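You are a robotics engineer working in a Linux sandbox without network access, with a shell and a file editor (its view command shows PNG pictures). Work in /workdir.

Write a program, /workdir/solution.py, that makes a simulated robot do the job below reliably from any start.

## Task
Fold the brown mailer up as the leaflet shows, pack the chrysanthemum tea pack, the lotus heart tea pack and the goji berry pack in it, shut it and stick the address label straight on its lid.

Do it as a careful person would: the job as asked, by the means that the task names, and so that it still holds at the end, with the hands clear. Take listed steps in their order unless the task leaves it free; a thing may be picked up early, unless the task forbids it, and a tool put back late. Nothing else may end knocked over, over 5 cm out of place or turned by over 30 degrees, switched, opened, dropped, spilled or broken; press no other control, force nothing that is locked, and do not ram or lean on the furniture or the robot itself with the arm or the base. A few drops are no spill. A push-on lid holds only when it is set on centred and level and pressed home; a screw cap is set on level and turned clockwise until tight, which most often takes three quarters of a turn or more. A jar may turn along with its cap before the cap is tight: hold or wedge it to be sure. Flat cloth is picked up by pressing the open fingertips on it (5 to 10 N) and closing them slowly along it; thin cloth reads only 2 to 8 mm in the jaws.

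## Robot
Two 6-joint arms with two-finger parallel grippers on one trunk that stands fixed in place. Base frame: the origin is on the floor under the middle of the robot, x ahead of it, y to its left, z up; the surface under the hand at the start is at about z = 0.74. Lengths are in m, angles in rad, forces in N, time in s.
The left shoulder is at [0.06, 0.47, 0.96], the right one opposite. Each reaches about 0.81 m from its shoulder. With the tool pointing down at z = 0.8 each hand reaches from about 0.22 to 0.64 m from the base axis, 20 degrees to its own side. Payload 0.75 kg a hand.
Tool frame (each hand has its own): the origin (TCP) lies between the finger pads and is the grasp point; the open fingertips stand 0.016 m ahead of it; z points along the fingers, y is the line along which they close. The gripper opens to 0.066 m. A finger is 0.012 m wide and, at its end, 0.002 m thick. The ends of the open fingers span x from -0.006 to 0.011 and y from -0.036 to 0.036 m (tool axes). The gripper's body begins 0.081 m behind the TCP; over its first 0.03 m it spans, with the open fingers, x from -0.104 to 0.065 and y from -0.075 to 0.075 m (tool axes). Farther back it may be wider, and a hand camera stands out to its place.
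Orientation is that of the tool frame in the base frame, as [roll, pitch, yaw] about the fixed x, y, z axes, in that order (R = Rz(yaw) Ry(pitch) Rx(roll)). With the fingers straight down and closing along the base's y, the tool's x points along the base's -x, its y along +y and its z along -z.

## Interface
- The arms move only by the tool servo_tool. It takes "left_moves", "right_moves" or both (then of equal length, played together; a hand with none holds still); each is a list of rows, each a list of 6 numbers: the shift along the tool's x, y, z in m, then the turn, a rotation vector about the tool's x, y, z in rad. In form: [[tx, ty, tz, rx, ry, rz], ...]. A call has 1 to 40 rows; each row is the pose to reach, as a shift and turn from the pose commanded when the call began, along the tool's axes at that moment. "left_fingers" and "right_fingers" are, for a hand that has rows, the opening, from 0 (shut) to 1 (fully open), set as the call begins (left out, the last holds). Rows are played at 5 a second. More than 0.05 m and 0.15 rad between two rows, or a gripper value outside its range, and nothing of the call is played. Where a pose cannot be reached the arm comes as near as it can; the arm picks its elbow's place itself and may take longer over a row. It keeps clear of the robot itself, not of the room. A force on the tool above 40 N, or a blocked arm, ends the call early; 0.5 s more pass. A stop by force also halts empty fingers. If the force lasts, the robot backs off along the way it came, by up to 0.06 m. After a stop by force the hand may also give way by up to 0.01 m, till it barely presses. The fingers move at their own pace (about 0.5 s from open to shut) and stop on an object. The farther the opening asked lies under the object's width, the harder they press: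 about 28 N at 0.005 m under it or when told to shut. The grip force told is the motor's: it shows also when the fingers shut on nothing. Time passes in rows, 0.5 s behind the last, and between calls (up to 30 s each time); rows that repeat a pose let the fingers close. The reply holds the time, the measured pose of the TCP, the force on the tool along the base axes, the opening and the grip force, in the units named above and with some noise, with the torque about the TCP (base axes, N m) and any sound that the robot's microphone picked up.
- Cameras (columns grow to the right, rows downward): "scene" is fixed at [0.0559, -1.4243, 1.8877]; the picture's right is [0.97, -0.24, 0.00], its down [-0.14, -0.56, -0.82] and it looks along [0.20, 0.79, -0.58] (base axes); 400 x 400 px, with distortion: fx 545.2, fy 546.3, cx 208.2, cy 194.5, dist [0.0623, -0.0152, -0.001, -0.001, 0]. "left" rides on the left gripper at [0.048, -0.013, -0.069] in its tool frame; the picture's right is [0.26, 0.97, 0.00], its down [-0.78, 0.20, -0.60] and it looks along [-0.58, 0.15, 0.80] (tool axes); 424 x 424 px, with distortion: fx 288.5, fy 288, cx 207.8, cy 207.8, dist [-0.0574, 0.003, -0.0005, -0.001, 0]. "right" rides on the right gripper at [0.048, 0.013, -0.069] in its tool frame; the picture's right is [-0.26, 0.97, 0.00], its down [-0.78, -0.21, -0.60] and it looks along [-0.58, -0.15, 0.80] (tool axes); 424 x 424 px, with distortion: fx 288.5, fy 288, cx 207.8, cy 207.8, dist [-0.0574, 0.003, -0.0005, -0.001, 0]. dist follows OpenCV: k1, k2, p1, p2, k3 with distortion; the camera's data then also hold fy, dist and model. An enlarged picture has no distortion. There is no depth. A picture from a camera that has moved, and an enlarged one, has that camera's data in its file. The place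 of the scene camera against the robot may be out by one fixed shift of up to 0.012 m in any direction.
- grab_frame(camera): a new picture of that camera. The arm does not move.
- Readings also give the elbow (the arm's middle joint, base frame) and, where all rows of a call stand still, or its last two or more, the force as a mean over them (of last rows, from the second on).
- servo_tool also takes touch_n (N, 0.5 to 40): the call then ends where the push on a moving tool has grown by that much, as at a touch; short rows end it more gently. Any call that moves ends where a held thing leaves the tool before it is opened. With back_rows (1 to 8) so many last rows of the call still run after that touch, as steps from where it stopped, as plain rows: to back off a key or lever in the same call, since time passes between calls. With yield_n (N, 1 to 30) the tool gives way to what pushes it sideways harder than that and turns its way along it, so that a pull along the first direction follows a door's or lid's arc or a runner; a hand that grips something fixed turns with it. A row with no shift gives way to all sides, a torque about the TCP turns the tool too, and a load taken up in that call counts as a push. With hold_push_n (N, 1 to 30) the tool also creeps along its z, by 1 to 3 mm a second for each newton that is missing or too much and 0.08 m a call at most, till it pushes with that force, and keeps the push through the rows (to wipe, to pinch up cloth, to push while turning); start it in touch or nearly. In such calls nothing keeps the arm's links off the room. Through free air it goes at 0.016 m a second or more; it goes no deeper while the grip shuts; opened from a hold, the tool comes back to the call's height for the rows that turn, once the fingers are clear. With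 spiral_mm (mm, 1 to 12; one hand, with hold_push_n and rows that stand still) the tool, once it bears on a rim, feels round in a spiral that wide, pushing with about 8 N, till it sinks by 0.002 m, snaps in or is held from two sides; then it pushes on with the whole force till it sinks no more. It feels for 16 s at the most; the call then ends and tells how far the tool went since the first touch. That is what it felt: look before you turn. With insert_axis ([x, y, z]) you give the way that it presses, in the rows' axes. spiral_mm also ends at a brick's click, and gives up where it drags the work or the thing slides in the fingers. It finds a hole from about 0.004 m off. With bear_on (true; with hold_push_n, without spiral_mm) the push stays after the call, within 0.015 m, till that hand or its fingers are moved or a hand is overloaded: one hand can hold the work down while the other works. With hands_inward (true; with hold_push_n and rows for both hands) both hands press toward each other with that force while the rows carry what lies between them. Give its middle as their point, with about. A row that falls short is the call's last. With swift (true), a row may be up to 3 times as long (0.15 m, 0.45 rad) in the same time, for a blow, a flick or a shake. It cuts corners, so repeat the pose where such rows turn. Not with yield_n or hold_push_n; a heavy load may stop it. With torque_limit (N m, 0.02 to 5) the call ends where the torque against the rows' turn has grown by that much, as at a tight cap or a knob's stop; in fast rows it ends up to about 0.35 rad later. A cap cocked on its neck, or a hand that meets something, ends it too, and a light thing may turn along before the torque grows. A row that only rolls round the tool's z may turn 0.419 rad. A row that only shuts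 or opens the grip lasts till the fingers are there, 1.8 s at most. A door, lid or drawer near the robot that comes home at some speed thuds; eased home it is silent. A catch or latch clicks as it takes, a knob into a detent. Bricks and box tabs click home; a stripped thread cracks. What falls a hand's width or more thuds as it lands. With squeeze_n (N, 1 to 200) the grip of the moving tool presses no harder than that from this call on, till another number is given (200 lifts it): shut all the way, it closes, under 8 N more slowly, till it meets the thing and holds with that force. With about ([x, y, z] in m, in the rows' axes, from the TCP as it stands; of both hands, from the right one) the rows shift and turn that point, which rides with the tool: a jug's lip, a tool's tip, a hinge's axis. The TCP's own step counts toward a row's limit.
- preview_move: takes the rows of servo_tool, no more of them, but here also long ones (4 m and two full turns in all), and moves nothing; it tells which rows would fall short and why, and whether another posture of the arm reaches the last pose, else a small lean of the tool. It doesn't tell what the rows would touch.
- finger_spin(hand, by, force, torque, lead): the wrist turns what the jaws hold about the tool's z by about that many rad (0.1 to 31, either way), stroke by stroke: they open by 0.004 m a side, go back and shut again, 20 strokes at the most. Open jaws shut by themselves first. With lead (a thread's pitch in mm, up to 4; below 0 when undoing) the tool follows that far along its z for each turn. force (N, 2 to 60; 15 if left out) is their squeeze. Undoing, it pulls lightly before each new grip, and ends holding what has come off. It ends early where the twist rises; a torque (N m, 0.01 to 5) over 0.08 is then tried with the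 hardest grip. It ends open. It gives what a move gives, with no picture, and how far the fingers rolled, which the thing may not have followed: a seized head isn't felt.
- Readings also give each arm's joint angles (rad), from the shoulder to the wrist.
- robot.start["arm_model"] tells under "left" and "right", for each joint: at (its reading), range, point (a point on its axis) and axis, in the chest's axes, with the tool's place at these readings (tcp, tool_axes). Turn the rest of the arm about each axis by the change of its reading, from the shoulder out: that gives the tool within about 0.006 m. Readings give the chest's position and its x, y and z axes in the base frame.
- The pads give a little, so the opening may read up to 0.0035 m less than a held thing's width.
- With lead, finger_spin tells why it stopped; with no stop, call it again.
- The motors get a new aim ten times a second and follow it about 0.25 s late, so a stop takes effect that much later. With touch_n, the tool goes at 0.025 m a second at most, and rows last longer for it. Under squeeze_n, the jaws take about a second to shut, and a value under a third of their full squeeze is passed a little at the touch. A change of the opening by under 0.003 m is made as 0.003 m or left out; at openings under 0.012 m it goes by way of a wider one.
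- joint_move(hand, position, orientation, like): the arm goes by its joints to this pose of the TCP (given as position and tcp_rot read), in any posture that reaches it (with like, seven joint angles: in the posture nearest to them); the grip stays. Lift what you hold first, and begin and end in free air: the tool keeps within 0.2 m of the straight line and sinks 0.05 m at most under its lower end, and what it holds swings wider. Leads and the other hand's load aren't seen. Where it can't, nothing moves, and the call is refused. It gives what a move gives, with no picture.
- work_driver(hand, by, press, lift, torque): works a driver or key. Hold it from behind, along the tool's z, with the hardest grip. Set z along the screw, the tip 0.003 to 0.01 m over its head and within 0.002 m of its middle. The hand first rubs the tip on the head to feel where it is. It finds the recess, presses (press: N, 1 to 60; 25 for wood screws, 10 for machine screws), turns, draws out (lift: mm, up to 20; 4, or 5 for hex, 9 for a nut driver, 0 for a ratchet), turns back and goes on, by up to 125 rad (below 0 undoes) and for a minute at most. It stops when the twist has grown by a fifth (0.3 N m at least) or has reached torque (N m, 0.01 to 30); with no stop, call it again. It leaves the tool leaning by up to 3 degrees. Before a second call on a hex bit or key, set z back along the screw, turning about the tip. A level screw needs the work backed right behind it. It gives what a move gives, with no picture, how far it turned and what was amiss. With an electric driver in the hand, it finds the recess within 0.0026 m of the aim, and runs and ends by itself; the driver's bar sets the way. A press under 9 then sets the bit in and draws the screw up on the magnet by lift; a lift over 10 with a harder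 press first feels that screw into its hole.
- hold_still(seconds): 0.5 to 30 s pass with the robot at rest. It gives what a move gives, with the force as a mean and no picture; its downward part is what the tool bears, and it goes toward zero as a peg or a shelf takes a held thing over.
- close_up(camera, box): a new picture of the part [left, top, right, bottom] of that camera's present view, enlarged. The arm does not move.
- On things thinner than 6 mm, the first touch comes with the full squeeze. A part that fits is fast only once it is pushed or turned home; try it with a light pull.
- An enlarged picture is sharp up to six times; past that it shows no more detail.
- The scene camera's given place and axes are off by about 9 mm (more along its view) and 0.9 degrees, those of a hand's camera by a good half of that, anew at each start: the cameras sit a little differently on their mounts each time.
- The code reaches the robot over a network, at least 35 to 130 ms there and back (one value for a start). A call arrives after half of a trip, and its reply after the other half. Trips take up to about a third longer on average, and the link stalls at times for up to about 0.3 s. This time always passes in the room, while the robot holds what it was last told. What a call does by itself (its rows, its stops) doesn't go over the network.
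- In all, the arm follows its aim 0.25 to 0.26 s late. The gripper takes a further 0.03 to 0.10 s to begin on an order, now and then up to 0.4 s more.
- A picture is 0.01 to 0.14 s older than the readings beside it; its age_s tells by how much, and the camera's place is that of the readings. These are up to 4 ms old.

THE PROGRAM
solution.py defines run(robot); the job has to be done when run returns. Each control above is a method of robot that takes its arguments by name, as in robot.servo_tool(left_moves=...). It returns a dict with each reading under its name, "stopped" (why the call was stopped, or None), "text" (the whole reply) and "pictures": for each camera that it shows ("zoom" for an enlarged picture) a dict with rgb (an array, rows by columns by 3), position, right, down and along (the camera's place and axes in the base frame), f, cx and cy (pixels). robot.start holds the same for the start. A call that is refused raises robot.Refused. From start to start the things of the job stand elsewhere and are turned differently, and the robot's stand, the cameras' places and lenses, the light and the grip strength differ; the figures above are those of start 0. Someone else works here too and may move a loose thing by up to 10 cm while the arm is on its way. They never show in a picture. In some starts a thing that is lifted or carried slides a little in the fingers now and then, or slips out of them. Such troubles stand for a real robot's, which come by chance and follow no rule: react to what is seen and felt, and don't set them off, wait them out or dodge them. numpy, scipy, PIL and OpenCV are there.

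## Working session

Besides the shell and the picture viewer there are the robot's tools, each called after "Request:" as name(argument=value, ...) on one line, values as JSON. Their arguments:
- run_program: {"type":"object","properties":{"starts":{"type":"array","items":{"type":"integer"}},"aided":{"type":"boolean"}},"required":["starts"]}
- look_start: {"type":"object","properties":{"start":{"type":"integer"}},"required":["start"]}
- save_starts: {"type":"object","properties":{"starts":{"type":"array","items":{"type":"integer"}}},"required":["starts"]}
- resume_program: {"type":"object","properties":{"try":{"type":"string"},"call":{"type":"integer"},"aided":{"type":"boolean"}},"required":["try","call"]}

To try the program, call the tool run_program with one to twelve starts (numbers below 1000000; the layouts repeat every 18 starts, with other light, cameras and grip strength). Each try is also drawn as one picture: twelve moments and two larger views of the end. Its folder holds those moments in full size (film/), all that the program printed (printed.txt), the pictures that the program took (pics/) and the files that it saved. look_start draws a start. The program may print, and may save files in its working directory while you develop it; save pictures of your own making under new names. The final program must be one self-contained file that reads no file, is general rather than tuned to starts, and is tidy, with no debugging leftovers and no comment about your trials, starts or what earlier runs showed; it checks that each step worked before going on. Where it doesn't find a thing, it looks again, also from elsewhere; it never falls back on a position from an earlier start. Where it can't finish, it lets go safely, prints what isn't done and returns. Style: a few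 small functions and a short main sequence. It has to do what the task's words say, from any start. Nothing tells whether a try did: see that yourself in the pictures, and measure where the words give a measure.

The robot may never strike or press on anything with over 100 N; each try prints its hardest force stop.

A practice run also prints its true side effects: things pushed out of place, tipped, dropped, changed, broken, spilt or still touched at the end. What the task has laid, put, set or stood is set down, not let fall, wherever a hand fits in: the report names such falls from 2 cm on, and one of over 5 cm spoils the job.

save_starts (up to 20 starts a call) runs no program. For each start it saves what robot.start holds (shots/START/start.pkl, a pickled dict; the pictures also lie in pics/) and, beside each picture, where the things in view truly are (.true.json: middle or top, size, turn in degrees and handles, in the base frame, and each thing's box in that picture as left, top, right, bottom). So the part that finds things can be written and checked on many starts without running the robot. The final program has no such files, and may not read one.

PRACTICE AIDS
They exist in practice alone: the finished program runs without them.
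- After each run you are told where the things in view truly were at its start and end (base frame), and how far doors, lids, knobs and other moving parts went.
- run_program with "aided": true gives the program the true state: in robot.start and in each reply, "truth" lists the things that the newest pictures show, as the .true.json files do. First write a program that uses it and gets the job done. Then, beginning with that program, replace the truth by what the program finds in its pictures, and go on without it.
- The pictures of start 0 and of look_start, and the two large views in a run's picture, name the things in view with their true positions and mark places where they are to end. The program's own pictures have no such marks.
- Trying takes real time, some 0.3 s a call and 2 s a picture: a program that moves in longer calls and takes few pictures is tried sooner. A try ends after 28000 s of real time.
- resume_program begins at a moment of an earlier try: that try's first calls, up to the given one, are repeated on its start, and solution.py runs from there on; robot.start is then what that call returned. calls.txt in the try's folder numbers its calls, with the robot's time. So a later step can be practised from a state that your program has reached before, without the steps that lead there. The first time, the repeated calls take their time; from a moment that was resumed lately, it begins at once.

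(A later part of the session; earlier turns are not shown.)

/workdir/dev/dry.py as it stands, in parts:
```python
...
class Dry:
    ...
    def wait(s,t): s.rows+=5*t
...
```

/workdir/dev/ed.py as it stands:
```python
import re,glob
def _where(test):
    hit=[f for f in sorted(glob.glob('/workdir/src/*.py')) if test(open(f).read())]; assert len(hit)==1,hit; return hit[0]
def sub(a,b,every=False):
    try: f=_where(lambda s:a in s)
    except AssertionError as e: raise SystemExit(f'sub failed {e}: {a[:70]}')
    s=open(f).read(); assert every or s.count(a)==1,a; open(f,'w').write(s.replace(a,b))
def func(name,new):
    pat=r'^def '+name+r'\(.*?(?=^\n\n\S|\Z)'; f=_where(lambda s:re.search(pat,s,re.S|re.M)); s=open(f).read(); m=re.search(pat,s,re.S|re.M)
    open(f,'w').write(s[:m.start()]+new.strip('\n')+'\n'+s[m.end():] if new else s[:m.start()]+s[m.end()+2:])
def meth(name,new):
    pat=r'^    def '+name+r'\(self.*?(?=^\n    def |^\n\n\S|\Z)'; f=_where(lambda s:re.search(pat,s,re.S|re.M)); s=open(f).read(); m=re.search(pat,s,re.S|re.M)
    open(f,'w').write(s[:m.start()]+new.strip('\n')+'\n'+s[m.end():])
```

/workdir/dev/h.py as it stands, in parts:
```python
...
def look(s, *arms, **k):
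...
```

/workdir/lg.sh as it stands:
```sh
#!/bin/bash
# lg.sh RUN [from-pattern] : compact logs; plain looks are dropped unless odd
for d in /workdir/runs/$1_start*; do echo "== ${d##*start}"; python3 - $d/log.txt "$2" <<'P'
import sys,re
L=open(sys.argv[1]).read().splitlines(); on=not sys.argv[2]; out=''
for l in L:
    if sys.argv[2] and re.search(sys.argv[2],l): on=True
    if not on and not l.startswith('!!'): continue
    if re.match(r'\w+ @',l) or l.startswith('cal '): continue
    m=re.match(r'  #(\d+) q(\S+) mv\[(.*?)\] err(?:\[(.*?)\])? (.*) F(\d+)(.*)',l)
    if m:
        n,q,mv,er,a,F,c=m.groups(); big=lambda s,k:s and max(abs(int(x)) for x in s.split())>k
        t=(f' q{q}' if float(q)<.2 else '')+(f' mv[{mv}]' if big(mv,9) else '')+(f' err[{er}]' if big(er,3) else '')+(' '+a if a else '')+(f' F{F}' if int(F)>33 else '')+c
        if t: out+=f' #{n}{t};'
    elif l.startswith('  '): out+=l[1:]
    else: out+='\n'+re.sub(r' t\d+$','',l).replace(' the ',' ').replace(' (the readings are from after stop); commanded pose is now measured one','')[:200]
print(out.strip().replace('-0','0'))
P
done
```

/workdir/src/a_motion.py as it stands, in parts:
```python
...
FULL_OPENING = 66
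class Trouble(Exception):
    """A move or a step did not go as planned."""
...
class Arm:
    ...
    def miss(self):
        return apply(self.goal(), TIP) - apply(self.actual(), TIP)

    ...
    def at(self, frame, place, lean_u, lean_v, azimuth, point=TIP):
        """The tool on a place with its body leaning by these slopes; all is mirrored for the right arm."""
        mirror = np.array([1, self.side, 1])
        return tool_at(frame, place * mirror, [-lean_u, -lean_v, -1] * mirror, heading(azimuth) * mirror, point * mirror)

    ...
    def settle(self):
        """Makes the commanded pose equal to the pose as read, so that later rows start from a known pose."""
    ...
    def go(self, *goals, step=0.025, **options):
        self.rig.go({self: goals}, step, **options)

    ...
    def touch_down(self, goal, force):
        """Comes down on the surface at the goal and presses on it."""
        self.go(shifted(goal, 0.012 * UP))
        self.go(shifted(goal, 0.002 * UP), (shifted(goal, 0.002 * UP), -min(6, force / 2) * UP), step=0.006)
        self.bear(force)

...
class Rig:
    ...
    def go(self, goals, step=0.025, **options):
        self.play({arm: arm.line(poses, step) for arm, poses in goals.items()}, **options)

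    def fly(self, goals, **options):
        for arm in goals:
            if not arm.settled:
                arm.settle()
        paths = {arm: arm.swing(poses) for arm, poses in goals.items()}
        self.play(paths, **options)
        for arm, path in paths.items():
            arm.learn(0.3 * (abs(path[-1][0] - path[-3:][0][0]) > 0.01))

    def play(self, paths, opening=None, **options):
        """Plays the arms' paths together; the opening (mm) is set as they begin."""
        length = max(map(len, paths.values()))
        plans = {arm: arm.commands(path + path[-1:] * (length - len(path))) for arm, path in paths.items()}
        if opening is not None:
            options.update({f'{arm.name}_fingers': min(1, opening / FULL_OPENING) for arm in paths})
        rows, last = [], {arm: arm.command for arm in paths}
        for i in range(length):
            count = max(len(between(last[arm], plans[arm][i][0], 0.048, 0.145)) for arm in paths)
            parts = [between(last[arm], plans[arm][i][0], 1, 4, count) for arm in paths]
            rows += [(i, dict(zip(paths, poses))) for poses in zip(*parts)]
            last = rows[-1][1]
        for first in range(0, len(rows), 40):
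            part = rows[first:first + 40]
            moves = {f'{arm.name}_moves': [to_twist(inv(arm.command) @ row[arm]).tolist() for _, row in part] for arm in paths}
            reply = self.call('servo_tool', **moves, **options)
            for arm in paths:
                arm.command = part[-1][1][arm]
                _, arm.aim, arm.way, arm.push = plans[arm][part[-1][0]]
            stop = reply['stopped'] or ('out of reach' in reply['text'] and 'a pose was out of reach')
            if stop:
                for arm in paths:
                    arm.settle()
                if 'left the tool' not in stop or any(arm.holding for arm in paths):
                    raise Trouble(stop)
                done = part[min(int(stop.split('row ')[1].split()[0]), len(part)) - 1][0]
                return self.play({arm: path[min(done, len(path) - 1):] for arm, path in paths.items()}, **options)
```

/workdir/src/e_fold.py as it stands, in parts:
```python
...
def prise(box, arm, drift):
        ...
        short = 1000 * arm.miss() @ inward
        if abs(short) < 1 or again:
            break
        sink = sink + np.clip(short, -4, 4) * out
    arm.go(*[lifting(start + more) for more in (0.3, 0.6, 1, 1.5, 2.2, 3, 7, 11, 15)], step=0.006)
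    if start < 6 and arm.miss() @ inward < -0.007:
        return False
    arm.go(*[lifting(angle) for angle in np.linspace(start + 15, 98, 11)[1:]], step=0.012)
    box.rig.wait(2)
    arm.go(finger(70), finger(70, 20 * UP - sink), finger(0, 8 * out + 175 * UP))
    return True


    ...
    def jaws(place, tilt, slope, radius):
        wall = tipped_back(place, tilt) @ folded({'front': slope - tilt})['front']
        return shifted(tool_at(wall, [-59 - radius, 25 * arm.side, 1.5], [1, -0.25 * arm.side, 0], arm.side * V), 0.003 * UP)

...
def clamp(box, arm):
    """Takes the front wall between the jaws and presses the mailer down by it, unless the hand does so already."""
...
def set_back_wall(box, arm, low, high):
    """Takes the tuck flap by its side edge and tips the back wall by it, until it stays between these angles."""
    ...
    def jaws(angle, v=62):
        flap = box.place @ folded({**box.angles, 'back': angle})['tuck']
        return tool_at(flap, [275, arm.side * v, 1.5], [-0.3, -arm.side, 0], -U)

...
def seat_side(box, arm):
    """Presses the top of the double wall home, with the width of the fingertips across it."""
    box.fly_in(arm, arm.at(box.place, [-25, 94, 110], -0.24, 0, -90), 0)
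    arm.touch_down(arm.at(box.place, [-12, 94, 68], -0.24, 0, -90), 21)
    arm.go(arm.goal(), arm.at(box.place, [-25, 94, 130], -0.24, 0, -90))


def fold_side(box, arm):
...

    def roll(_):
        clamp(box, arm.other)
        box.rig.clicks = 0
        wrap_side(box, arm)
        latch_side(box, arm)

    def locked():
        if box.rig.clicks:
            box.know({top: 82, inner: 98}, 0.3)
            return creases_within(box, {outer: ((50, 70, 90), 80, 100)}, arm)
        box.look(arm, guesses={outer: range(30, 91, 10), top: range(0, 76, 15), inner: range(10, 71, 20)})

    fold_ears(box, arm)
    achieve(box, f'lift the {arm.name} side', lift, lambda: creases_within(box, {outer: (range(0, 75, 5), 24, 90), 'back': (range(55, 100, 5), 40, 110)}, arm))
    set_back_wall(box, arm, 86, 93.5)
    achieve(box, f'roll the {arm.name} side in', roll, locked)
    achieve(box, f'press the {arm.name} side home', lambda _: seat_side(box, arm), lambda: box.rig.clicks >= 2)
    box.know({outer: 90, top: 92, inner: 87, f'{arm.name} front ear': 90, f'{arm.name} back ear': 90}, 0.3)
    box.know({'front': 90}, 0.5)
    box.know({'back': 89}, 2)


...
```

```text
truly, at the start (base frame, m): brown mailer middle [0.277, -0.013, 0.741], turned -90.0 degrees; chrysanthemum tea pack middle [0.4, 0.431, 0.756], turned -137.0 degrees; brown mailer inside top [0.281, -0.013, 0.743], turned -90.0 degrees; lotus heart tea pack middle [0.457, 0.364, 0.756], turned -144.0 degrees; goji berry pack middle [0.514, 0.297, 0.756], turned -138.0 degrees; address label middle [0.308, -0.415, 0.815], turned -121.0 degrees; brown mailer back wall middle [0.369, -0.012, 0.741], turned to -0.0 degrees (shut 90.0, open 0.0); brown mailer left inner wall middle [0.277, 0.189, 0.742], turned to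 -0.0 degrees (shut 90.0, open 0.0); brown mailer front wall middle [0.186, -0.013, 0.741], turned to 0.0 degrees (shut 90.0, open 0.0); brown mailer left wall top middle [0.277, 0.154, 0.742], turned to -0.0 degrees (shut 90.0, open 0.0); brown mailer left back ear middle [0.367, 0.109, 0.741], turned to 0.0 degrees (shut 90.0, open 0.0); brown mailer right outer wall middle [0.278, -0.144, 0.741], turned to 0.0 degrees (shut 90.0, open 0.0); brown mailer left outer wall middle [0.277, 0.118, 0.741], turned to 0.0 degrees (shut 90.0, open 0.0); brown mailer right back ear middle [0.368, -0.134, 0.741], turned to 0.0 degrees (shut 90.0, open 0.0); brown mailer right front ear middle [0.188, -0.134, 0.741], turned to -0.0 degrees (shut 90.0, open 0.0); brown mailer left front ear middle [0.187, 0.108, 0.741], turned to -0.0 degrees (shut 90.0, open 0.0)
truly, at the end (base frame, m): address label middle [0.306, -0.043, 0.806], turned -75.0 degrees; brown mailer left wall top middle [0.285, 0.078, 0.807], turned to 83.1 degrees (shut 90.0, open 0.0); brown mailer right wall top middle [0.313, -0.11, 0.806], turned to 94.1 degrees (shut 90.0, open 0.0); brown mailer left outer wall middle [0.285, 0.082, 0.774], turned to 89.6 degrees (shut 90.0, open 0.0); brown mailer left lid wing middle [0.287, 0.07, 0.78], turned to 91.5 degrees (shut 90.0, open 0.0); brown mailer left inner wall middle [0.286, 0.075, 0.775], turned to 96.2 degrees (shut 90.0, open 0.0); brown mailer right lid wing middle [0.313, -0.102, 0.78], turned to 90.3 degrees (shut 90.0, open 0.0); brown mailer right outer wall middle [0.314, -0.113, 0.774], turned to 89.6 degrees (shut 90.0, open 0.0); brown mailer right inner wall middle [0.313, -0.106, 0.774], turned to 85.2 degrees (shut 90.0, open 0.0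); brown mailer front wall middle [0.24, -0.025, 0.774], turned to 89.4 degrees (shut 90.0, open 0.0); brown mailer lid middle [0.3, -0.016, 0.804], turned to 91.5 degrees (shut 90.0, open 0.0); brown mailer back wall middle [0.357, -0.007, 0.774], turned to 90.8 degrees (shut 90.0, open 0.0); label feeder middle [0.346, -0.436, 0.777], turned -119.0 degrees; tea board middle [0.457, 0.363, 0.744], turned -140.0 degrees
truly, parts that move: brown mailer back wall turns from 90 (shut) to 0 (open) degrees: -0 at the start, -0 to 158.5 on the way, 90.8 at the end; brown mailer left inner wall turns from 90 (shut) to 0 (open) degrees: -0 at the start, -0 to 109.8 on the way, 96.2 at the end; brown mailer front wall turns from 90 (shut) to 0 (open) degrees: 0 at the start, 0 to 145.4 on the way, 89.4 at the end; brown mailer left wall top turns from 90 (shut) to 0 (open) degrees: -0 at the start, -0.3 to 83.3 on the way, 83.1 at the end; brown mailer left back ear turns from 90 (shut) to 0 (open) degrees: 0 at the start, -62.3 to 156.2 on the way, 89.5 at the end; brown mailer right outer wall turns from 90 (shut) to 0 (open) degrees: 0 at the start, 0 to 90.4 on the way, 89.6 at the end; brown mailer left outer wall turns from 90 (shut) to 0 (open) degrees: 0 at the start, -0.7 to 90.4 on the way, 89.6 at the end; brown mailer right back ear turns from 90 (shut) to 0 (open) degrees: 0 at the start, -62.3 to 164.2 on the way, 89.5 at the end

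start 24: the program ran to its end; ended at 1236 s after 718 calls; force stops 1, the hardest at 40 N; side effects: none; picture: runs/073_start24/film.png
truly, at the start (base frame, m): brown mailer middle [0.312, 0.101, 0.741], turned -96.0 degrees; chrysanthemum tea pack middle [0.397, 0.464, 0.756], turned -88.0 degrees; brown mailer inside top [0.316, 0.1, 0.743], turned -96.0 degrees; lotus heart tea pack middle [0.485, 0.462, 0.756], turned -95.0 degrees; goji berry pack middle [0.573, 0.46, 0.756], turned -89.0 degrees; address label middle [0.339, -0.233, 0.815], turned -108.0 degrees; brown mailer right outer wall middle [0.299, -0.03, 0.741], turned to 0.0 degrees (shut 90.0, open 0.0); brown mailer right front ear middle [0.21, -0.011, 0.741], turned to -0.0 degrees (shut 90.0, open 0.0); brown mailer front wall middle [0.221, 0.11, 0.741], turned to 0.0 degrees (shut 90.0, open 0.0); brown mailer right wall top middle [0.295, -0.065, 0.741], turned to -0.0 degrees (shut 90.0, open 0.0); brown mailer right back ear middle [0.389, -0.029, 0.741], turned to 0.0 degrees (shut 90.0, open 0.0); brown mailer back wall middle [0.403, 0.091, 0.741], turned to -0.0 degrees (shut 90.0, open 0.0); brown mailer right inner wall middle [0.292, -0.101, 0.741], turned to -0.0 degrees (shut 90.0, open 0.0); brown mailer left outer wall middle [0.325, 0.231, 0.741], turned to 0.0 degrees (shut 90.0, open 0.0); brown mailer left front ear middle [0.234, 0.23, 0.741], turned to -0.0 degrees (shut 90.0, open 0.0); brown mailer right lid wing middle [0.482, -0.028, 0.741], turned to 0.0 degrees (shut 90.0, open 0.0)
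truly, at the end (base frame, m): address label middle [0.343, -0.216, 0.815], turned -115.0 degrees; brown mailer left wall top middle [0.302, 0.18, 0.807], turned to 88.2 degrees (shut 90.0, open 0.0); brown mailer right wall top middle [0.305, -0.011, 0.806], turned to 92.2 degrees (shut 90.0, open 0.0); brown mailer left lid wing middle [0.303, 0.171, 0.78], turned to 90.4 degrees (shut 90.0, open 0.0); brown mailer left outer wall middle [0.302, 0.183, 0.774], turned to 89.6 degrees (shut 90.0, open 0.0); brown mailer left inner wall middle [0.302, 0.176, 0.775], turned to 91.2 degrees (shut 90.0, open 0.0); brown mailer right lid wing middle [0.306, -0.002, 0.78], turned to 91.4 degrees (shut 90.0, open 0.0); brown mailer right outer wall middle [0.305, -0.014, 0.774], turned to 89.6 degrees (shut 90.0, open 0.0); brown mailer right inner wall middle [0.305, -0.007, 0.774], turned to 87.2 degrees (shut 90.0, open 0.0); brown mailer lid middle [0.304, 0.084, 0.804], turned to 91.2 degrees (shut 90.0, open 0.0); brown mailer front wall middle [0.244, 0.083, 0.774], turned to 89.3 degrees (shut 90.0, open 0.0); brown mailer tuck flap middle [0.247, 0.083, 0.773], turned to 88.4 degrees (shut 90.0, open 0.0); brown mailer back wall middle [0.362, 0.086, 0.774], turned to 91.1 degrees (shut 90.0, open 0.0); label feeder middle [0.38, -0.233, 0.777], turned -115.0 degrees; tea board middle [0.485, 0.462, 0.744], turned -91.0 degrees
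truly, parts that move: brown mailer right outer wall turns from 90 (shut) to 0 (open) degrees: 0 at the start, 0 to 90.4 on the way, 89.6 at the end; brown mailer right front ear turns from 90 (shut) to 0 (open) degrees: -0 at the start, -20.6 to 154.4 on the way, 89.5 at the end; brown mailer front wall turns from 90 (shut) to 0 (open) degrees: 0 at the start, 0 to 144 on the way, 89.3 at the end; brown mailer right wall top turns from 90 (shut) to 0 (open) degrees: -0 at the start, -0.1 to 99.4 on the way, 92.2 at the end; brown mailer right back ear turns from 90 (shut) to 0 (open) degrees: 0 at the start, -42.9 to 163.4 on the way, 89.5 at the end; brown mailer back wall turns from 90 (shut) to 0 (open) degrees: -0 at the start, -0 to 152.2 on the way, 91.1 at the end; brown mailer right inner wall turns from 90 (shut) to 0 (open) degrees: -0 at the start, -0 to 107.2 on the way, 87.2 at the end; brown mailer left outer wall turns from 90 (shut) to 0 (open) degrees: 0 at the start, -0.1 to 90.4 on the way, 89.6 at the end

start 29: the program ran to its end; ended at 1064 s after 633 calls; force stops 0; side effects: none; picture: runs/073_start29/film.png
truly, at the start (base frame, m): brown mailer middle [0.354, -0.093, 0.741], turned -63.0 degrees; chrysanthemum tea pack middle [0.339, 0.283, 0.756], turned -58.0 degrees; brown mailer inside top [0.357, -0.091, 0.743], turned -63.0 degrees; lotus heart tea pack middle [0.416, 0.325, 0.756], turned -65.0 degrees; goji berry pack middle [0.493, 0.367, 0.756], turned -59.0 degrees; address label middle [0.374, -0.466, 0.815], turned -107.0 degrees; brown mailer front wall middle [0.272, -0.134, 0.741], turned to 0.0 degrees (shut 90.0, open 0.0); brown mailer left inner wall middle [0.263, 0.088, 0.742],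 turned to -0.0 degrees (shut 90.0, open 0.0); brown mailer left wall top middle [0.279, 0.056, 0.742], turned to -0.0 degrees (shut 90.0, open 0.0); brown mailer left front ear middle [0.219, -0.025, 0.741], turned to -0.0 degrees (shut 90.0, open 0.0); brown mailer left back ear middle [0.38, 0.056, 0.741], turned to 0.0 degrees (shut 90.0, open 0.0); brown mailer left outer wall middle [0.295, 0.024, 0.741], turned to 0.0 degrees (shut 90.0, open 0.0); brown mailer left lid wing middle [0.467, 0.088, 0.741], turned to 0.0 degrees (shut 90.0, open 0.0); brown mailer back wall middle [0.436, -0.052, 0.741], turned to -0.0 degrees (shut 90.0, open 0.0); brown mailer right front ear middle [0.327, -0.242, 0.741], turned to -0.0 degrees (shut 90.0, open 0.0); brown mailer right outer wall middle [0.412, -0.21, 0.741], turned to 0.0 degrees (shut 90.0, open 0.0)
truly, at the end (base frame, m): address label middle [0.331, -0.02, 0.806], turned -90.0 degrees; brown mailer right wall top middle [0.331, -0.096, 0.807], turned to 88.4 degrees (shut 90.0, open 0.0); brown mailer left wall top middle [0.328, 0.094, 0.807], turned to 89.8 degrees (shut 90.0, open 0.0); brown mailer right outer wall middle [0.331, -0.099, 0.774], turned to 89.6 degrees (shut 90.0, open 0.0); brown mailer right lid wing middle [0.332, -0.088, 0.78], turned to 90.5 degrees (shut 90.0, open 0.0); brown mailer left lid wing middle [0.329, 0.087, 0.78], turned to 89.1 degrees (shut 90.0, open 0.0); brown mailer left outer wall middle [0.328, 0.098, 0.774], turned to 89.6 degrees (shut 90.0, open 0.0); brown mailer right inner wall middle [0.331, -0.092, 0.775], turned to 90.9 degrees (shut 90.0, open 0.0); brown mailer left inner wall middle [0.328, 0.091, 0.775], turned to 89.6 degrees (shut 90.0, open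 0.0); brown mailer lid middle [0.33, -0.001, 0.804], turned to 91.5 degrees (shut 90.0, open 0.0); brown mailer front wall middle [0.27, -0.002, 0.774], turned to 89.4 degrees (shut 90.0, open 0.0); brown mailer back wall middle [0.388, 0.0, 0.774], turned to 90.8 degrees (shut 90.0, open 0.0); tea board middle [0.416, 0.325, 0.744], turned -61.0 degrees; label feeder middle [0.415, -0.474, 0.777], turned -106.0 degrees
truly, parts that move: brown mailer front wall turns from 90 (shut) to 0 (open) degrees: 0 at the start, 0 to 146 on the way, 89.4 at the end; brown mailer left inner wall turns from 90 (shut) to 0 (open) degrees: -0 at the start, -0 to 109.2 on the way, 89.6 at the end; brown mailer left wall top turns from 90 (shut) to 0 (open) degrees: -0 at the start, -0.4 to 99.4 on the way, 89.8 at the end; brown mailer left front ear turns from 90 (shut) to 0 (open) degrees: -0 at the start, -26.6 to 155.5 on the way, 89.5 at the end; brown mailer left back ear turns from 90 (shut) to 0 (open) degrees: 0 at the start, -50.1 to 162.2 on the way, 89.5 at the end; brown mailer left outer wall turns from 90 (shut) to 0 (open) degrees: 0 at the start, -0.2 to 90.4 on the way, 89.6 at the end; brown mailer left lid wing turns from 90 (shut) to 0 (open) degrees: 0 at the start, -0.1 to 157.3 on the way, 89.1 at the end; brown mailer back wall turns from 90 (shut) to 0 (open) degrees: -0 at the start, -0 to 155.1 on the way, 90.8 at the end

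start 22: the program ran to its end; ended at 1134 s after 672 calls; force stops 0; side effects: none; picture: runs/073_start22/film.png
truly, at the start (base frame, m): brown mailer middle [0.327, 0.01, 0.741], turned -65.0 degrees; chrysanthemum tea pack middle [0.429, 0.374, 0.756], turned -33.0 degrees; brown mailer inside top [0.331, 0.011, 0.743], turned -65.0 degrees; lotus heart tea pack middle [0.48, 0.445, 0.756], turned -40.0 degrees; goji berry pack middle [0.532, 0.516, 0.756], turned -34.0 degrees; address label middle [0.311, -0.344, 0.815], turned -86.0 degrees; brown mailer front wall middle [0.245, -0.03, 0.741], turned to 0.0 degrees (shut 90.0, open 0.0); brown mailer right front ear middle [0.298, -0.139, 0.741], turned to -0.0 degrees (shut 90.0, open 0.0); tea board middle [0.48, 0.445, 0.744], turned -36.0 degrees; brown mailer right outer wall middle [0.384, -0.109, 0.741], turned to 0.0 degrees (shut 90.0, open 0.0); brown mailer left front ear middle [0.194, 0.08, 0.741], turned to -0.0 degrees (shut 90.0, open 0.0); brown mailer back wall middle [0.41, 0.049, 0.741], turned to -0.0 degrees (shut 90.0, open 0.0); brown mailer left outer wall middle [0.271, 0.128, 0.741], turned to 0.0 degrees (shut 90.0, open 0.0); brown mailer left inner wall middle [0.24, 0.192, 0.742], turned to -0.0 degrees (shut 90.0, open 0.0); brown mailer left lid wing middle [0.444, 0.188, 0.741], turned to 0.0 degrees (shut 90.0, open 0.0); brown mailer left back ear middle [0.357, 0.158, 0.741], turned to 0.0 degrees (shut 90.0, open 0.0)
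truly, at the end (base frame, m): chrysanthemum tea pack middle [0.317, -0.063, 0.751], turned -173.0 degrees; address label middle [0.312, -0.03, 0.806], turned -86.0 degrees; brown mailer left wall top middle [0.307, 0.085, 0.807], turned to 89.3 degrees (shut 90.0, open 0.0); brown mailer right wall top middle [0.319, -0.105, 0.806], turned to 94.1 degrees (shut 90.0, open 0.0); brown mailer left outer wall middle [0.307, 0.088, 0.774], turned to 89.6 degrees (shut 90.0, open 0.0); brown mailer left lid wing middle [0.309, 0.077, 0.78], turned to 89.8 degrees (shut 90.0, open 0.0); brown mailer left inner wall middle [0.308, 0.081, 0.775], turned to 90.0 degrees (shut 90.0, open 0.0); brown mailer right outer wall middle [0.319, -0.108, 0.774], turned to 89.6 degrees (shut 90.0, open 0.0); brown mailer right lid wing middle [0.319, -0.081, 0.786], turned to 131.2 degrees (shut 90.0, open 0.0); brown mailer right inner wall middle [0.319, -0.101, 0.774], turned to 85.2 degrees (shut 90.0, open 0.0); brown mailer lid middle [0.314, -0.01, 0.804], turned to 91.5 degrees (shut 90.0, open 0.0); brown mailer front wall middle [0.254, -0.014, 0.774], turned to 89.4 degrees (shut 90.0, open 0.0); label feeder middle [0.351, -0.338, 0.777], turned -87.0 degrees; brown mailer back wall middle [0.372, -0.006, 0.774], turned to 90.8 degrees (shut 90.0, open 0.0); tea board middle [0.48, 0.445, 0.744], turned -36.0 degrees
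truly, parts that move: brown mailer front wall turns from 90 (shut) to 0 (open) degrees: 0 at the start, 0 to 144.7 on the way, 89.4 at the end; brown mailer right front ear turns from 90 (shut) to 0 (open) degrees: -0 at the start, -22.8 to 157.1 on the way, 89.5 at the end; brown mailer right outer wall turns from 90 (shut) to 0 (open) degrees: 0 at the start, 0 to 90.4 on the way, 89.6 at the end; brown mailer left front ear turns from 90 (shut) to 0 (open) degrees: -0 at the start, -22.8 to 156.9 on the way, 89.5 at the end; brown mailer back wall turns from 90 (shut) to 0 (open) degrees: -0 at the start, -0 to 156.7 on the way, 90.8 at the end; brown mailer left outer wall turns from 90 (shut) to 0 (open) degrees: 0 at the start, -0.1 to 90.4 on the way, 89.6 at the end; brown mailer left inner wall turns from 90 (shut) to 0 (open) degrees: -0 at the start, -0 to 108.9 on the way, 90 at the end; brown mailer left lid wing turns from 90 (shut) to 0 (open) degrees: 0 at the start, -0.1 to 157.7 on the way, 89.8 at the end
```

```bash
cd /workdir; for s in 10 26 31 27 23 24 22; do echo "== $s"; grep '!!\|reach:' runs/073_start$s/log.txt | cut -c1-150; done; for s in 2 57 35 33 29; do grep '!!\|reach:' runs/073_start$s/log.txt | cut -c1-120 | sed "s/^/$s /"; done; grep -h "label c" runs/073*/log.txt | awk '{printf "%s%s", $0, (NR%3?" |":"\n")}' | sed 's/  #[0-9]* label//g'
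```

```text
== 10
!! #358 Stopped: could not roll the left side in. Not done: fold the mailer, pack the teas, shut the lid, stick the label on.
== 26
!! #116 lift the front wall: stopped in row 1 (left hand): the force on the tool passed its limit at 40 N (the readings are from after the stop); the 
!! #275 Stopped: could not fold the left front ear. Not done: fold the mailer, pack the teas, shut the lid, stick the label on.
== 31
!! #197 fold the back wall: stopped in row 10 (right hand): the force on the tool passed its limit at 54 N (the readings are from after the stop); the
!! #227 fold the back wall: stopped in row 16 (right hand): the force on the tool passed its limit at 44 N (the readings are from after the stop); the
!! #281 fold the back wall: stopped in row 21 (right hand): the arm was blocked (hand on something outside); the commanded pose is now the measured on
!! #296 Stopped: could not fold the back wall. Not done: fold the mailer, pack the teas, shut the lid, stick the label on.
== 27
!! #495 Stopped: could not fold the right wing. Not done: fold the mailer, pack the teas, shut the lid, stick the label on.
== 23
  reach: left hand out of reach, approached as far as the arm can: row 1 (row 1: the arm would meet the robot's body; short by 0.01 m and 0.017 rad)
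!! #280 roll the left side in: a pose was out of reach
  reach: left hand out of reach, approached as far as the arm can: row 2 (row 2: the arm would meet the robot's body; short by 0.007 m and 0.017 rad)
== 24
!! #571 shut the lid: stopped in row 25 (right hand): the force on the tool passed its limit at 40 N (the readings are from after the stop); the comma
!! #709 stick the label on: the label is not in the hand
!! #718 Stopped: could not stick the label on. Not done: stick the label on.
== 22
 c0.90 seen [-2 4 -2] true [2 4 -1]z107 | c0.83 seen [-0 -0 -0] true [4 1 3]z95 | c0.50 seen [2 1 0] true [3 -0 0]z66
 c0.90 seen [1 4 -1] true [1 4 -1]z108 | c0.92 seen [-0 0 0] true [-0 1 2]z96 | c0.38 seen [-5 -1 -0] true [-3 -0 1]z66
 c1.02 seen [-2 8 2] true [-2 8 3]z108 | c0.85 seen [-1 0 0] true [0 -0 3]z97 | c0.44 seen [1 -7 8] true [1 -7 6]z66
 c0.22 seen [-16 -7 -0] true [20 -293 -19]z75 | c0.22 seen [-16 18 4] true [28 -293 -20]z75 | c0.13 seen [-26 -31 2] true [24 -293 -19]z75
 c0.15 seen [-3 -3 -0] true [23 -275 -25]z75 | c0.13 seen [-29 -32 0] true [29 -276 -26]z75 | c0.89 seen [-1 1 1] true [-0 1 1]z107
 c0.86 seen [0 0 0] true [2 1 2]z95 | c0.36 seen [1 0 -0] true [1 0 -1]z66 | c0.92 seen [1 6 -2] true [2 6 -1]z106
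 c0.89 seen [0 0 0] true [2 0 3]z96 | c0.48 seen [-0 2 -1] true [-1 0 -0]z66 | c0.75 seen [-1 5 -2] true [1 6 -1]z108
 c0.73 seen [-0 0 -0] true [2 1 3]z97 | c0.35 seen [2 1 0] true [1 1 0]z66 | c0.82 seen [2 2 0] true [2 2 1]z112
 c0.86 seen [0 -0 0] true [1 -0 2]z99 | c0.48 seen [-2 1 0] true [-1 1 0]z66 |
```

```bash
cd /workdir && ./lg.sh 073 | awk '/^== /{on=($2==10)} on' | tail -7 | cut -c1-260; awk '/wrap_side/{f=1} f' runs/073_start10/trace.txt | head -32 | cut -c1-110
```

```text
.set back wall @218 #229 back=77/76;
.fold left back ear @230 #246 back=81/80 LBE=92/94;
.lift left side @247 #260 back=81/80 LO=46;
.set back wall @261 #272 back=93/92;
.roll left side in @273 #304 LO=88/90 LT=77/71 LI=72/108; #330 LFE=82/90 LO=88/90 LT=60/71 LI=72/108 F34; #354 LFE=82/90 LO=88/90 LT=60/70 LI=72/109;
!! #358 Stopped: could not roll left side in. Not done: fold mailer, pack teas, shut lid, stick label on.
end t 603.9 calls 358
274 wrap_side<roll l[ -4 219 148] F[-3 2 1] w20 box[0 -0 1]
275 wrap_side<roll l[ -4 221 76] F[ 0 -1 3] w20 box[0 -0 1] LO=46
276 wrap_side<roll l[ -3 138 112] F[-3 4 1] w20 box[1 -1 -0] back=81 LO=75 LT=6 LI=6 LW=3
277 wrap_side<roll l[ -3 135 112] F[-2 5 2] w20 box[1 -1 -0]
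278 grip<wrap_side l[ -3 133 111] F[-2 2 1] w66 box[1 -1 -0] LO=87
279 wrap_side<roll l[-4 84 73] F[-3 6 3] w66 box[1 -1 -0] LO=90 LT=68 LI=14
280 wrap_side<roll l[-3 76 56] F[-3 5 4] w56 box[1 -1 -0] LBE=97 LT=77 LI=31
281 wrap_side<roll l[-5 77 36] F[ 2 -2 4] w51 box[1 -1 -0] LBE=95 LT=75 LI=56
282 wrap_side<roll l[-6 84 19] F[ 0 -1 3] w37 box[1 -1 -0] LBE=92 LT=77 LI=77
283 latch_side<roll l[-7 95 17] F[ 1 -3 0] w9 box[0 -0 1] LBE=90 LT=69 LI=111
284 latch_side<roll l[-7 95 17] F[-3 4 16] w8 box[0 -0 1]
285 latch_side<roll l[-6 95 17] F[-6 8 25] w8 box[0 -0 1]
286 latch_side<roll l[-6 95 15] F[-7 7 30] w8 box[0 -0 1]
287 latch_side<roll l[-8 97 14] F[ 0 0 -3] w12 box[-1 1 2]
288 latch_side<roll l[-8 97 14] F[ 2 -4 -2] w8 box[-1 1 2]
289 latch_side<roll l[-6 96 14] F[-6 6 13] w8 box[-1 1 1]
290 latch_side<roll l[-6 96 14] F[-5 4 24] w8 box[-1 1 1]
291 latch_side<roll l[-6 97 14] F[-6 7 28] w8 box[-1 1 1]
292 latch_side<roll l[-6 97 16] F[ 0 -1 -4] w12 box[-2 2 2]
293 latch_side<roll l[-6 97 16] F[ 1 -1 0] w8 box[-2 2 2]
294 latch_side<roll l[-5 97 16] F[-3 4 14] w8 box[-2 2 2]
295 latch_side<roll l[-5 97 16] F[-7 7 24] w8 box[-2 1 2]
296 latch_side<roll l[-5 97 14] F[-4 6 26] w8 box[-2 1 2] LT=72 LI=108
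297 latch_side<roll l[-4 97 10] F[-2 4 28] w9 box[-2 1 2]
298 latch_side<roll l[-7 97 15] F[ 0 -1 -4] w12 box[-3 2 3] LT=71
299 latch_side<roll l[-5 96 90] F[ 0 0 -3] w26 box[-3 2 3]
300 park<look l[-105 167 198] F[ 2 -4 0] w66 box[-3 2 3]
301 views<look l[ -1 250 163] F[-3 3 0] w66 box[-3 2 3]
303 park<views l[-104 167 199] F[ 3 -4 1] w66 box[-3 2 3]
305 wrap_side<roll l[ -5 101 90] F[-3 4 2] w66 box[-0 -1 1]
306 wrap_side<roll l[-6 81 52] F[ 1 0 -3] w66 box[-0 -1 1]
307 wrap_side<roll l[-5 76 53] F[-2 5 1] w56 box[-0 -1 1]
```

```bash
cd /workdir && for s in 10 2 57 35 33 29 23 24 22 27; do echo "$s: $(grep -h 'wrap_side\|set_back\|tip<' runs/073_start$s/trace.txt | grep -o '^[0-9]* [a-z_]*\|back=[0-9]*' | awk '/back=/{printf "%s:%s ", p, substr($0,6)} {p=$1 substr($2,1,1)}')"; done; awk '$1>=261 && $1<=273' runs/073_start10/trace.txt | cut -c1-110; awk '$1>=274 && $1<=300' runs/073_start23/trace.txt | cut -c1-110 | grep -v "park\|views"
```

```text
10: 222t:72 224t:76 265t:92 276w:81 
2: 272t:92 274t:88 
57: 225t:72 269t:92 271t:89 
35: 218t:74 262t:92 264t:90 
33: 243t:73 286t:92 288t:90 
29: 218t:73 261t:92 263t:89 
23: 255t:92 266w:80 
24: 271t:92 273t:88 
22: 224t:73 226t:74 267t:92 269t:90 
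27: 281t:91 283t:88 
261 wait<set_back_wall r[-60 -39 34] F[ 2 0 13] w2 box[0 -1 1]
262 tip<achieve l[ 96 169 212] F[-4 1 2] w66 box[0 -1 1]
263 tip<achieve l[ 97 63 212] F[-4 3 1] w66 box[0 -1 1]
264 grip<tip l[ 98 61 212] F[-4 2 0] w8 box[0 -1 1]
265 tip<achieve l[ 46 63 215] F[ 6 -2 -3] w8 box[0 -1 1] back=92
266 wait<tip r[-60 -39 34] F[ 2 -1 13] w2 box[0 -1 1]
267 tip<achieve l[ 65 170 217] F[ 5 -2 -2] w66 box[0 -0 1]
268 park<look l[-106 167 199] F[ 2 -3 -1] w66 box[0 -0 1]
269 views<look l[ -2 248 161] F[-4 3 -1] w66 box[0 -0 1]
271 park<views l[-105 169 199] F[ 3 -4 0] w66 box[0 -0 1]
273 wait<fold_side r[-61 -38 34] F[ 1 0 12] w2 box[0 -0 1]
274 latch_side<roll l[-7 96 18] F[ 0 -5 -5] w8 box[-1 1 1] LI=110
275 latch_side<roll l[-6 96 18] F[-5 6 14] w8 box[-1 1 1]
276 latch_side<roll l[-6 95 17] F[-6 5 24] w8 box[-1 1 1] LI=106 LT=74
277 latch_side<roll l[-6 95 14] F[-4 4 26] w9 box[-1 1 1] LI=104 LT=76
278 latch_side<roll l[-6 96 11] F[-1 4 26] w9 box[-1 1 1] LI=102 LT=78
279 latch_side<roll l[-6 96 10] F[-2 3 25] w8 box[-1 1 1]
281 back_off<achieve l[-6 96 8] F[0 0 1] w18 box[-1 1 1] back=88
282 back_off<achieve l[-19 101 56] F[ 2 -4 -5] w19 box[-3 3 2] LI=102 LT=77
283 rise<back_off l[-20 101 136] F[ 0 0 -4] w18 box[-3 3 2]
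284 back_off<achieve r[-62 -38 34] F[-1 0 -3] w12 box[-3 3 2]
285 back_off<achieve r[-58 -60 89] F[ 3 4 -2] w12 box[-3 3 2]
286 rise<back_off r[-58 -62 136] F[ 0 -2 -4] w12 box[-3 3 2]
293 fly_in<seat_side l[-27 95 110] F[-2 5 0] w0 box[0 1 -0]
294 touch_down<seat_side l[-14 92 81] F[-1 1 2] w0 box[0 1 -0]
295 touch_down<seat_side l[-13 94 69] F[-1 3 9] w0 box[0 1 -0]
296 bear<touch_down l[-13 94 69] F[-1 -2 15] w0 box[0 1 -0]
297 bear<touch_down l[-14 94 68] F[-1 1 18] w0 box[0 1 -0] LI=96 LT=83
298 seat_side<achieve l[-25 94 131] F[ 0 0 -3] w0 box[0 1 -0]
300 unclamp<fold_mailer r[-55 -60 143] F[ 2 2 -2] w12 box[0 1 -0]
```

```bash
cd /workdir && ./lg.sh 073 | awk '/^== /{on=($2==26)} on' | tail -9 | cut -c1-330; awk '$1>=106 && $1<=117' runs/073_start26/trace.txt | cut -c1-100;  awk '/fold_front_ear/{f=1} f' runs/073_start26/trace.txt | head -9 | cut -c1-110
```

```text
packs [-2 2 0] [-1 1 -1] [0 1 -1] label [-2 -1 -1]
.lift lid @44 prise held #83 back=0/0; prise held #96 back=42/41;
.lift front wall @99
!! #116 lift front wall: stopped in row 1 (left hand): force on tool passed its limit at 40 N #127 front=53/53 back=39/40;
.fold front wall @128 #156 front=85/85;
.fold back wall @159 #213 back=90 lid=-1/0;
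.fold left front ear @218 #241 LFE=37/38; #256 LFE=37/38; #271 LFE=37/38;
!! #275 Stopped: could not fold left front ear. Not done: fold mailer, pack teas, shut lid, stick label on.
end t 443.8 calls 275
106 lift_front<lift r[-35 -23 30] F[-5 -5 2] w2 box[22 0 -1] front=98 back=40
108 lift_front<lift r[-60 -25 30] F[3 6 1] w2 box[3 -0 1] front=84
109 touch_down<lift_front l[29 23 15] F[-3 4 2] w0 box[3 -0 1]
110 touch_down<lift_front l[29 20 5] F[-5 6 9] w0 box[3 -0 1]
111 bear<touch_down l[29 20 5] F[-3 4 19] w0 box[3 -0 1]
112 bear<touch_down l[29 20 4] F[-1 1 22] w0 box[3 -0 1]
113 bear<touch_down l[29 20 4] F[-1 2 23] w0 box[3 -0 1]
114 bear<touch_down l[29 20 4] F[ 0 -1 27] w0 box[3 -0 1]
115 grip<lift_front r[-61 -25 30] F[-1 -2 -1] w66 box[4 -0 1] front=53 stopped in row 1 (left hand):
117 back_off<achieve l[44 3 53] F[-1 0 -3] w10 box[4 -0 1]
227 fold_front_ear<action l[-60 128 160] F[-2 4 0] w44 box[1 -1 1]
228 fold_front_ear<action l[-52 122 54] F[-1 0 1] w44 box[1 -1 1]
229 fold_front_ear<action l[12 85 66] F[-3 4 1] w44 box[3 -4 -1] LFE=38
230 wait<fold_front_ear r[-58 -38 36] F[ 1 2 13] w2 box[3 -4 -1]
231 fold_front_ear<action l[ -2 122 125] F[ 4 -6 0] w44 box[3 -4 -1]
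232 fold_front_ear<action l[-71 125 67] F[ 0 -1 1] w66 box[3 -4 -1]
233 fold_front_ear<action l[-48 63 73] F[-3 5 0] w66 box[3 -4 -1]
234 fold_front_ear<action l[-40 51 73] F[-3 5 0] w21 box[3 -4 -1]
235 wait<fold_front_ear r[-58 -38 36] F[ 1 2 13] w2 box[3 -4 -1]
```

```bash
cd /workdir && cat > /tmp/e.py <<'P'
from ed import *
sub("""                for arm in paths:
                    arm.settle()
                if 'left the tool' not in stop or any(arm.holding for arm in paths):
                    raise Trouble(stop)
""", """                harmless = 'left the tool' in stop and not any(arm.holding for arm in paths)
                for arm in paths if harmless else self.arms:
                    arm.settle()
                if not harmless:
                    raise Trouble(stop)
""")
sub("""            if not arm.settled:
                arm.settle()""", """            if not arm.settled or norm(arm.miss()) > 0.02:
                arm.settle()""")
sub("""        box.rig.wait(2)
        arm.go(jaws(goal), jaws(goal), jaws(goal, 170), opening=FULL_OPENING)""", """        box.rig.wait(2)
        arm.go(jaws(goal))
        arm.go(jaws(goal), jaws(goal), jaws(goal, 170), opening=FULL_OPENING)""")
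sub("""    def roll(_):
        clamp(box, arm.other)
""", """    def roll(_):
        set_back_wall(box, arm, 86, 91)
        clamp(box, arm.other)
""")
sub("""    set_back_wall(box, arm, 86, 93.5)
""", "")
sub("""        box.look(arm, guesses={outer: range(30, 91, 10), top: range(0, 76, 15), inner: range(10, 71, 20)})
""", """        box.look(arm, guesses={outer: range(30, 91, 10), top: range(0, 76, 15), inner: range(10, 111, 20)})
        box.look(arm, guesses={'back': range(55, 100, 5)})
""")
sub("arm.touch_down(arm.at(box.place, [-12, 94, 68], -0.24, 0, -90), 21)", "arm.touch_down(arm.at(box.place, [-12, 94, 68], -0.24, 0, -90), 26)")
P
PYTHONPATH=$PYTHONPATH:dev python3 /tmp/e.py; ./lg.sh 073 | awk '/^== /{on=($2==31)} on' | tail -9 | cut -c1-60,150-330;  awk '$1>=183 && $1<=199' runs/073_start31/trace.txt | grep -v "park\|views" | cut -c1-110; grep -h "overfold_back" runs/073_start57/trace.txt | head -4 | cut -c1-110
```

```text
.lift lid @44 prise held #80 back=1/1; prise held #93 back=4
.lift front wall @96 #117 front=54/53 back=40/40;
.fold front wall @118 #135 front=86/85;
.fold back wall @138 #183 back=87 lid=-1;
!! #197 fold back wall: stopped in row 10 (right hand): forc
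!! #227 fold back wall: stopped in row 16 (right hand): forc#266 tuck=-1/24;
!! #281 fold back wall: stopped in row 21 (right hand): arm [17 7 4] front=74/83 back=79 lid=0 tuck=-1/41;
!! #296 Stopped: could not fold back wall. Not done: fold ma
end t 474.8 calls 296
187 fly_in<hold_down l[-11 189 111] F[-4 3 0] w66 box[-1 -1 1]
188 touch_down<hold_down l[ 0 191 15] F[-4 2 2] w66 box[-1 -1 1] back=86
189 touch_down<hold_down l[ 2 190 5] F[-5 4 10] w66 box[0 -1 1]
190 bear<touch_down l[ 2 190 5] F[-4 3 19] w66 box[0 -1 1]
191 bear<touch_down l[ 2 190 5] F[-2 1 24] w66 box[0 -1 1]
194 overfold_back<fold r[ 70 -122 213] F[-6 -4 -1] w0 box[-1 -0 1]
195 overfold_back<fold r[ 86 -94 170] F[ 3 -11 17] w0 box[-1 -0 1]
196 overfold_back<fold r[ 43 -94 172] F[-6 -4 -1] w0 box[-1 -0 1] stopped in row 10 (right hand): the force on
198 back_off<achieve l[ 10 182 25] F[-2 -1 -3] w66 box[-1 -0 1]
199 back_off<achieve l[ 6 207 80] F[ 2 -4 -3] w66 box[-1 -0 1]
174 overfold_back<fold r[ 195 -118 146] F[-7 -4 0] w0 box[-2 1 0]
175 overfold_back<fold r[196 -88 95] F[9 4 0] w0 box[-2 1 0]
176 overfold_back<fold r[ 14 -21 41] F[ 6 -3 13] w0 box[-2 1 0] LBE=-5 RBE=-5 back=140 lid=2
177 crease<overfold_back r[ 13 -21 39] F[8 1 7] w0 box[-2 1 0] LBE=-9 RBE=-9 back=141
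```

```bash
cd /workdir && awk '$1>=138 && $1<=186' runs/073_start31/trace.txt | grep -v "park\|views" | cut -c1-100 | awk 'NR>14'; grep -A8 "fold the back" runs/073_start31/log.txt | head -7 | cut -c1-100; for s in 10 2 57 26 35 33 29 23 24 22 27; do echo -n "$s: $(sed -n '/fold the back wall/,/^[a-z]/p' runs/073_start$s/log.txt | grep -o ' back=[0-9/]*' | tr -d '\n') $(grep crease.overfold_back runs/073_start$s/trace.txt | grep -o 'back=[0-9]*' | tail -1) | "; done
```

```text
159 touch_down<hold_down l[ 1 190 6] F[-4 4 10] w66 box[-0 1 0]
160 bear<touch_down l[ 2 190 5] F[-3 3 19] w66 box[-0 -0 0]
161 bear<touch_down l[ 2 190 5] F[-2 2 25] w66 box[-0 -0 0]
164 overfold_back<fold r[ 196 -121 147] F[-7 -4 -1] w0 box[-2 1 -0]
165 overfold_back<fold r[202 -89 99] F[11 5 2] w0 box[-2 1 -0]
166 overfold_back<fold r[ 15 -20 38] F[9 0 9] w0 box[-6 1 -1] LBE=-4 back=139 RBE=-4 lid=2
167 crease<overfold_back r[ 14 -20 36] F[ 8 1 10] w0 box[-6 1 -1] LBE=-8 back=141 RBE=-8
168 crease<overfold_back r[ 12 -19 35] F[ 9 1 12] w0 box[-6 1 -1] LBE=-12 back=142 RBE=-12
169 crease<overfold_back r[ 11 -19 34] F[13 4 14] w0 box[-6 1 -1] LBE=-16 back=145 RBE=-16
170 crease<overfold_back r[ 10 -19 32] F[11 1 17] w0 box[-6 1 -1] LBE=-21 back=147 RBE=-21
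171 crease<overfold_back r[ 9 -19 30] F[10 0 19] w0 box[-6 1 -1] LBE=-26 back=148 RBE=-26
172 crease<overfold_back r[ 8 -19 29] F[11 2 18] w0 box[-7 1 -1] LBE=-30 RBE=-30
173 crease<overfold_back r[ 6 -20 29] F[ 9 0 18] w0 box[-7 1 -1] LBE=-34 RBE=-34
174 crease<overfold_back r[ 6 -20 28] F[ 8 2 16] w0 box[-7 1 -1] LBE=-38 RBE=-38
175 overfold_back<fold r[ 107 -219 144] F[ 6 2 -2] w0 box[-8 -0 -1] LBE=-17 RBE=-17
176 rise<fold l[ 1 192 105] F[-1 0 -3] w66 box[-8 1 -1]
.fold the back wall @138 t221
  #141 q0.28 mv[-2 1 0] err[-0 -0 -1]  F6
  #156 q0.28 mv[0 -1 -0] err[0 -1 -0]  F14
  #163 q0.29 mv[1 -1 0] err[2 -1 0]  F26
  #183 q0.33 mv[-7 1 -2] err[1 1 -1] back=87 lid=-1 F28
  #186 q0.30 mv[-0 -0 0] err[1 1 -1]  F7
  #193 q0.32 mv[2 -0 -0] err[1 0 -1]  F25
10:  back=91 back=159 | 2:  back=87 back=149 | 57:  back=90 back=156 | 26:  back=90 back=156 | 35:  back=89 back=156 | 33:  back=90 back=155 | 29:  back=89 back=155 | 23:  back=91 back=158 | 24:  back=89 back=150 | 22:  back=90 back=157 | 27:  back=88 back=149 | 
```

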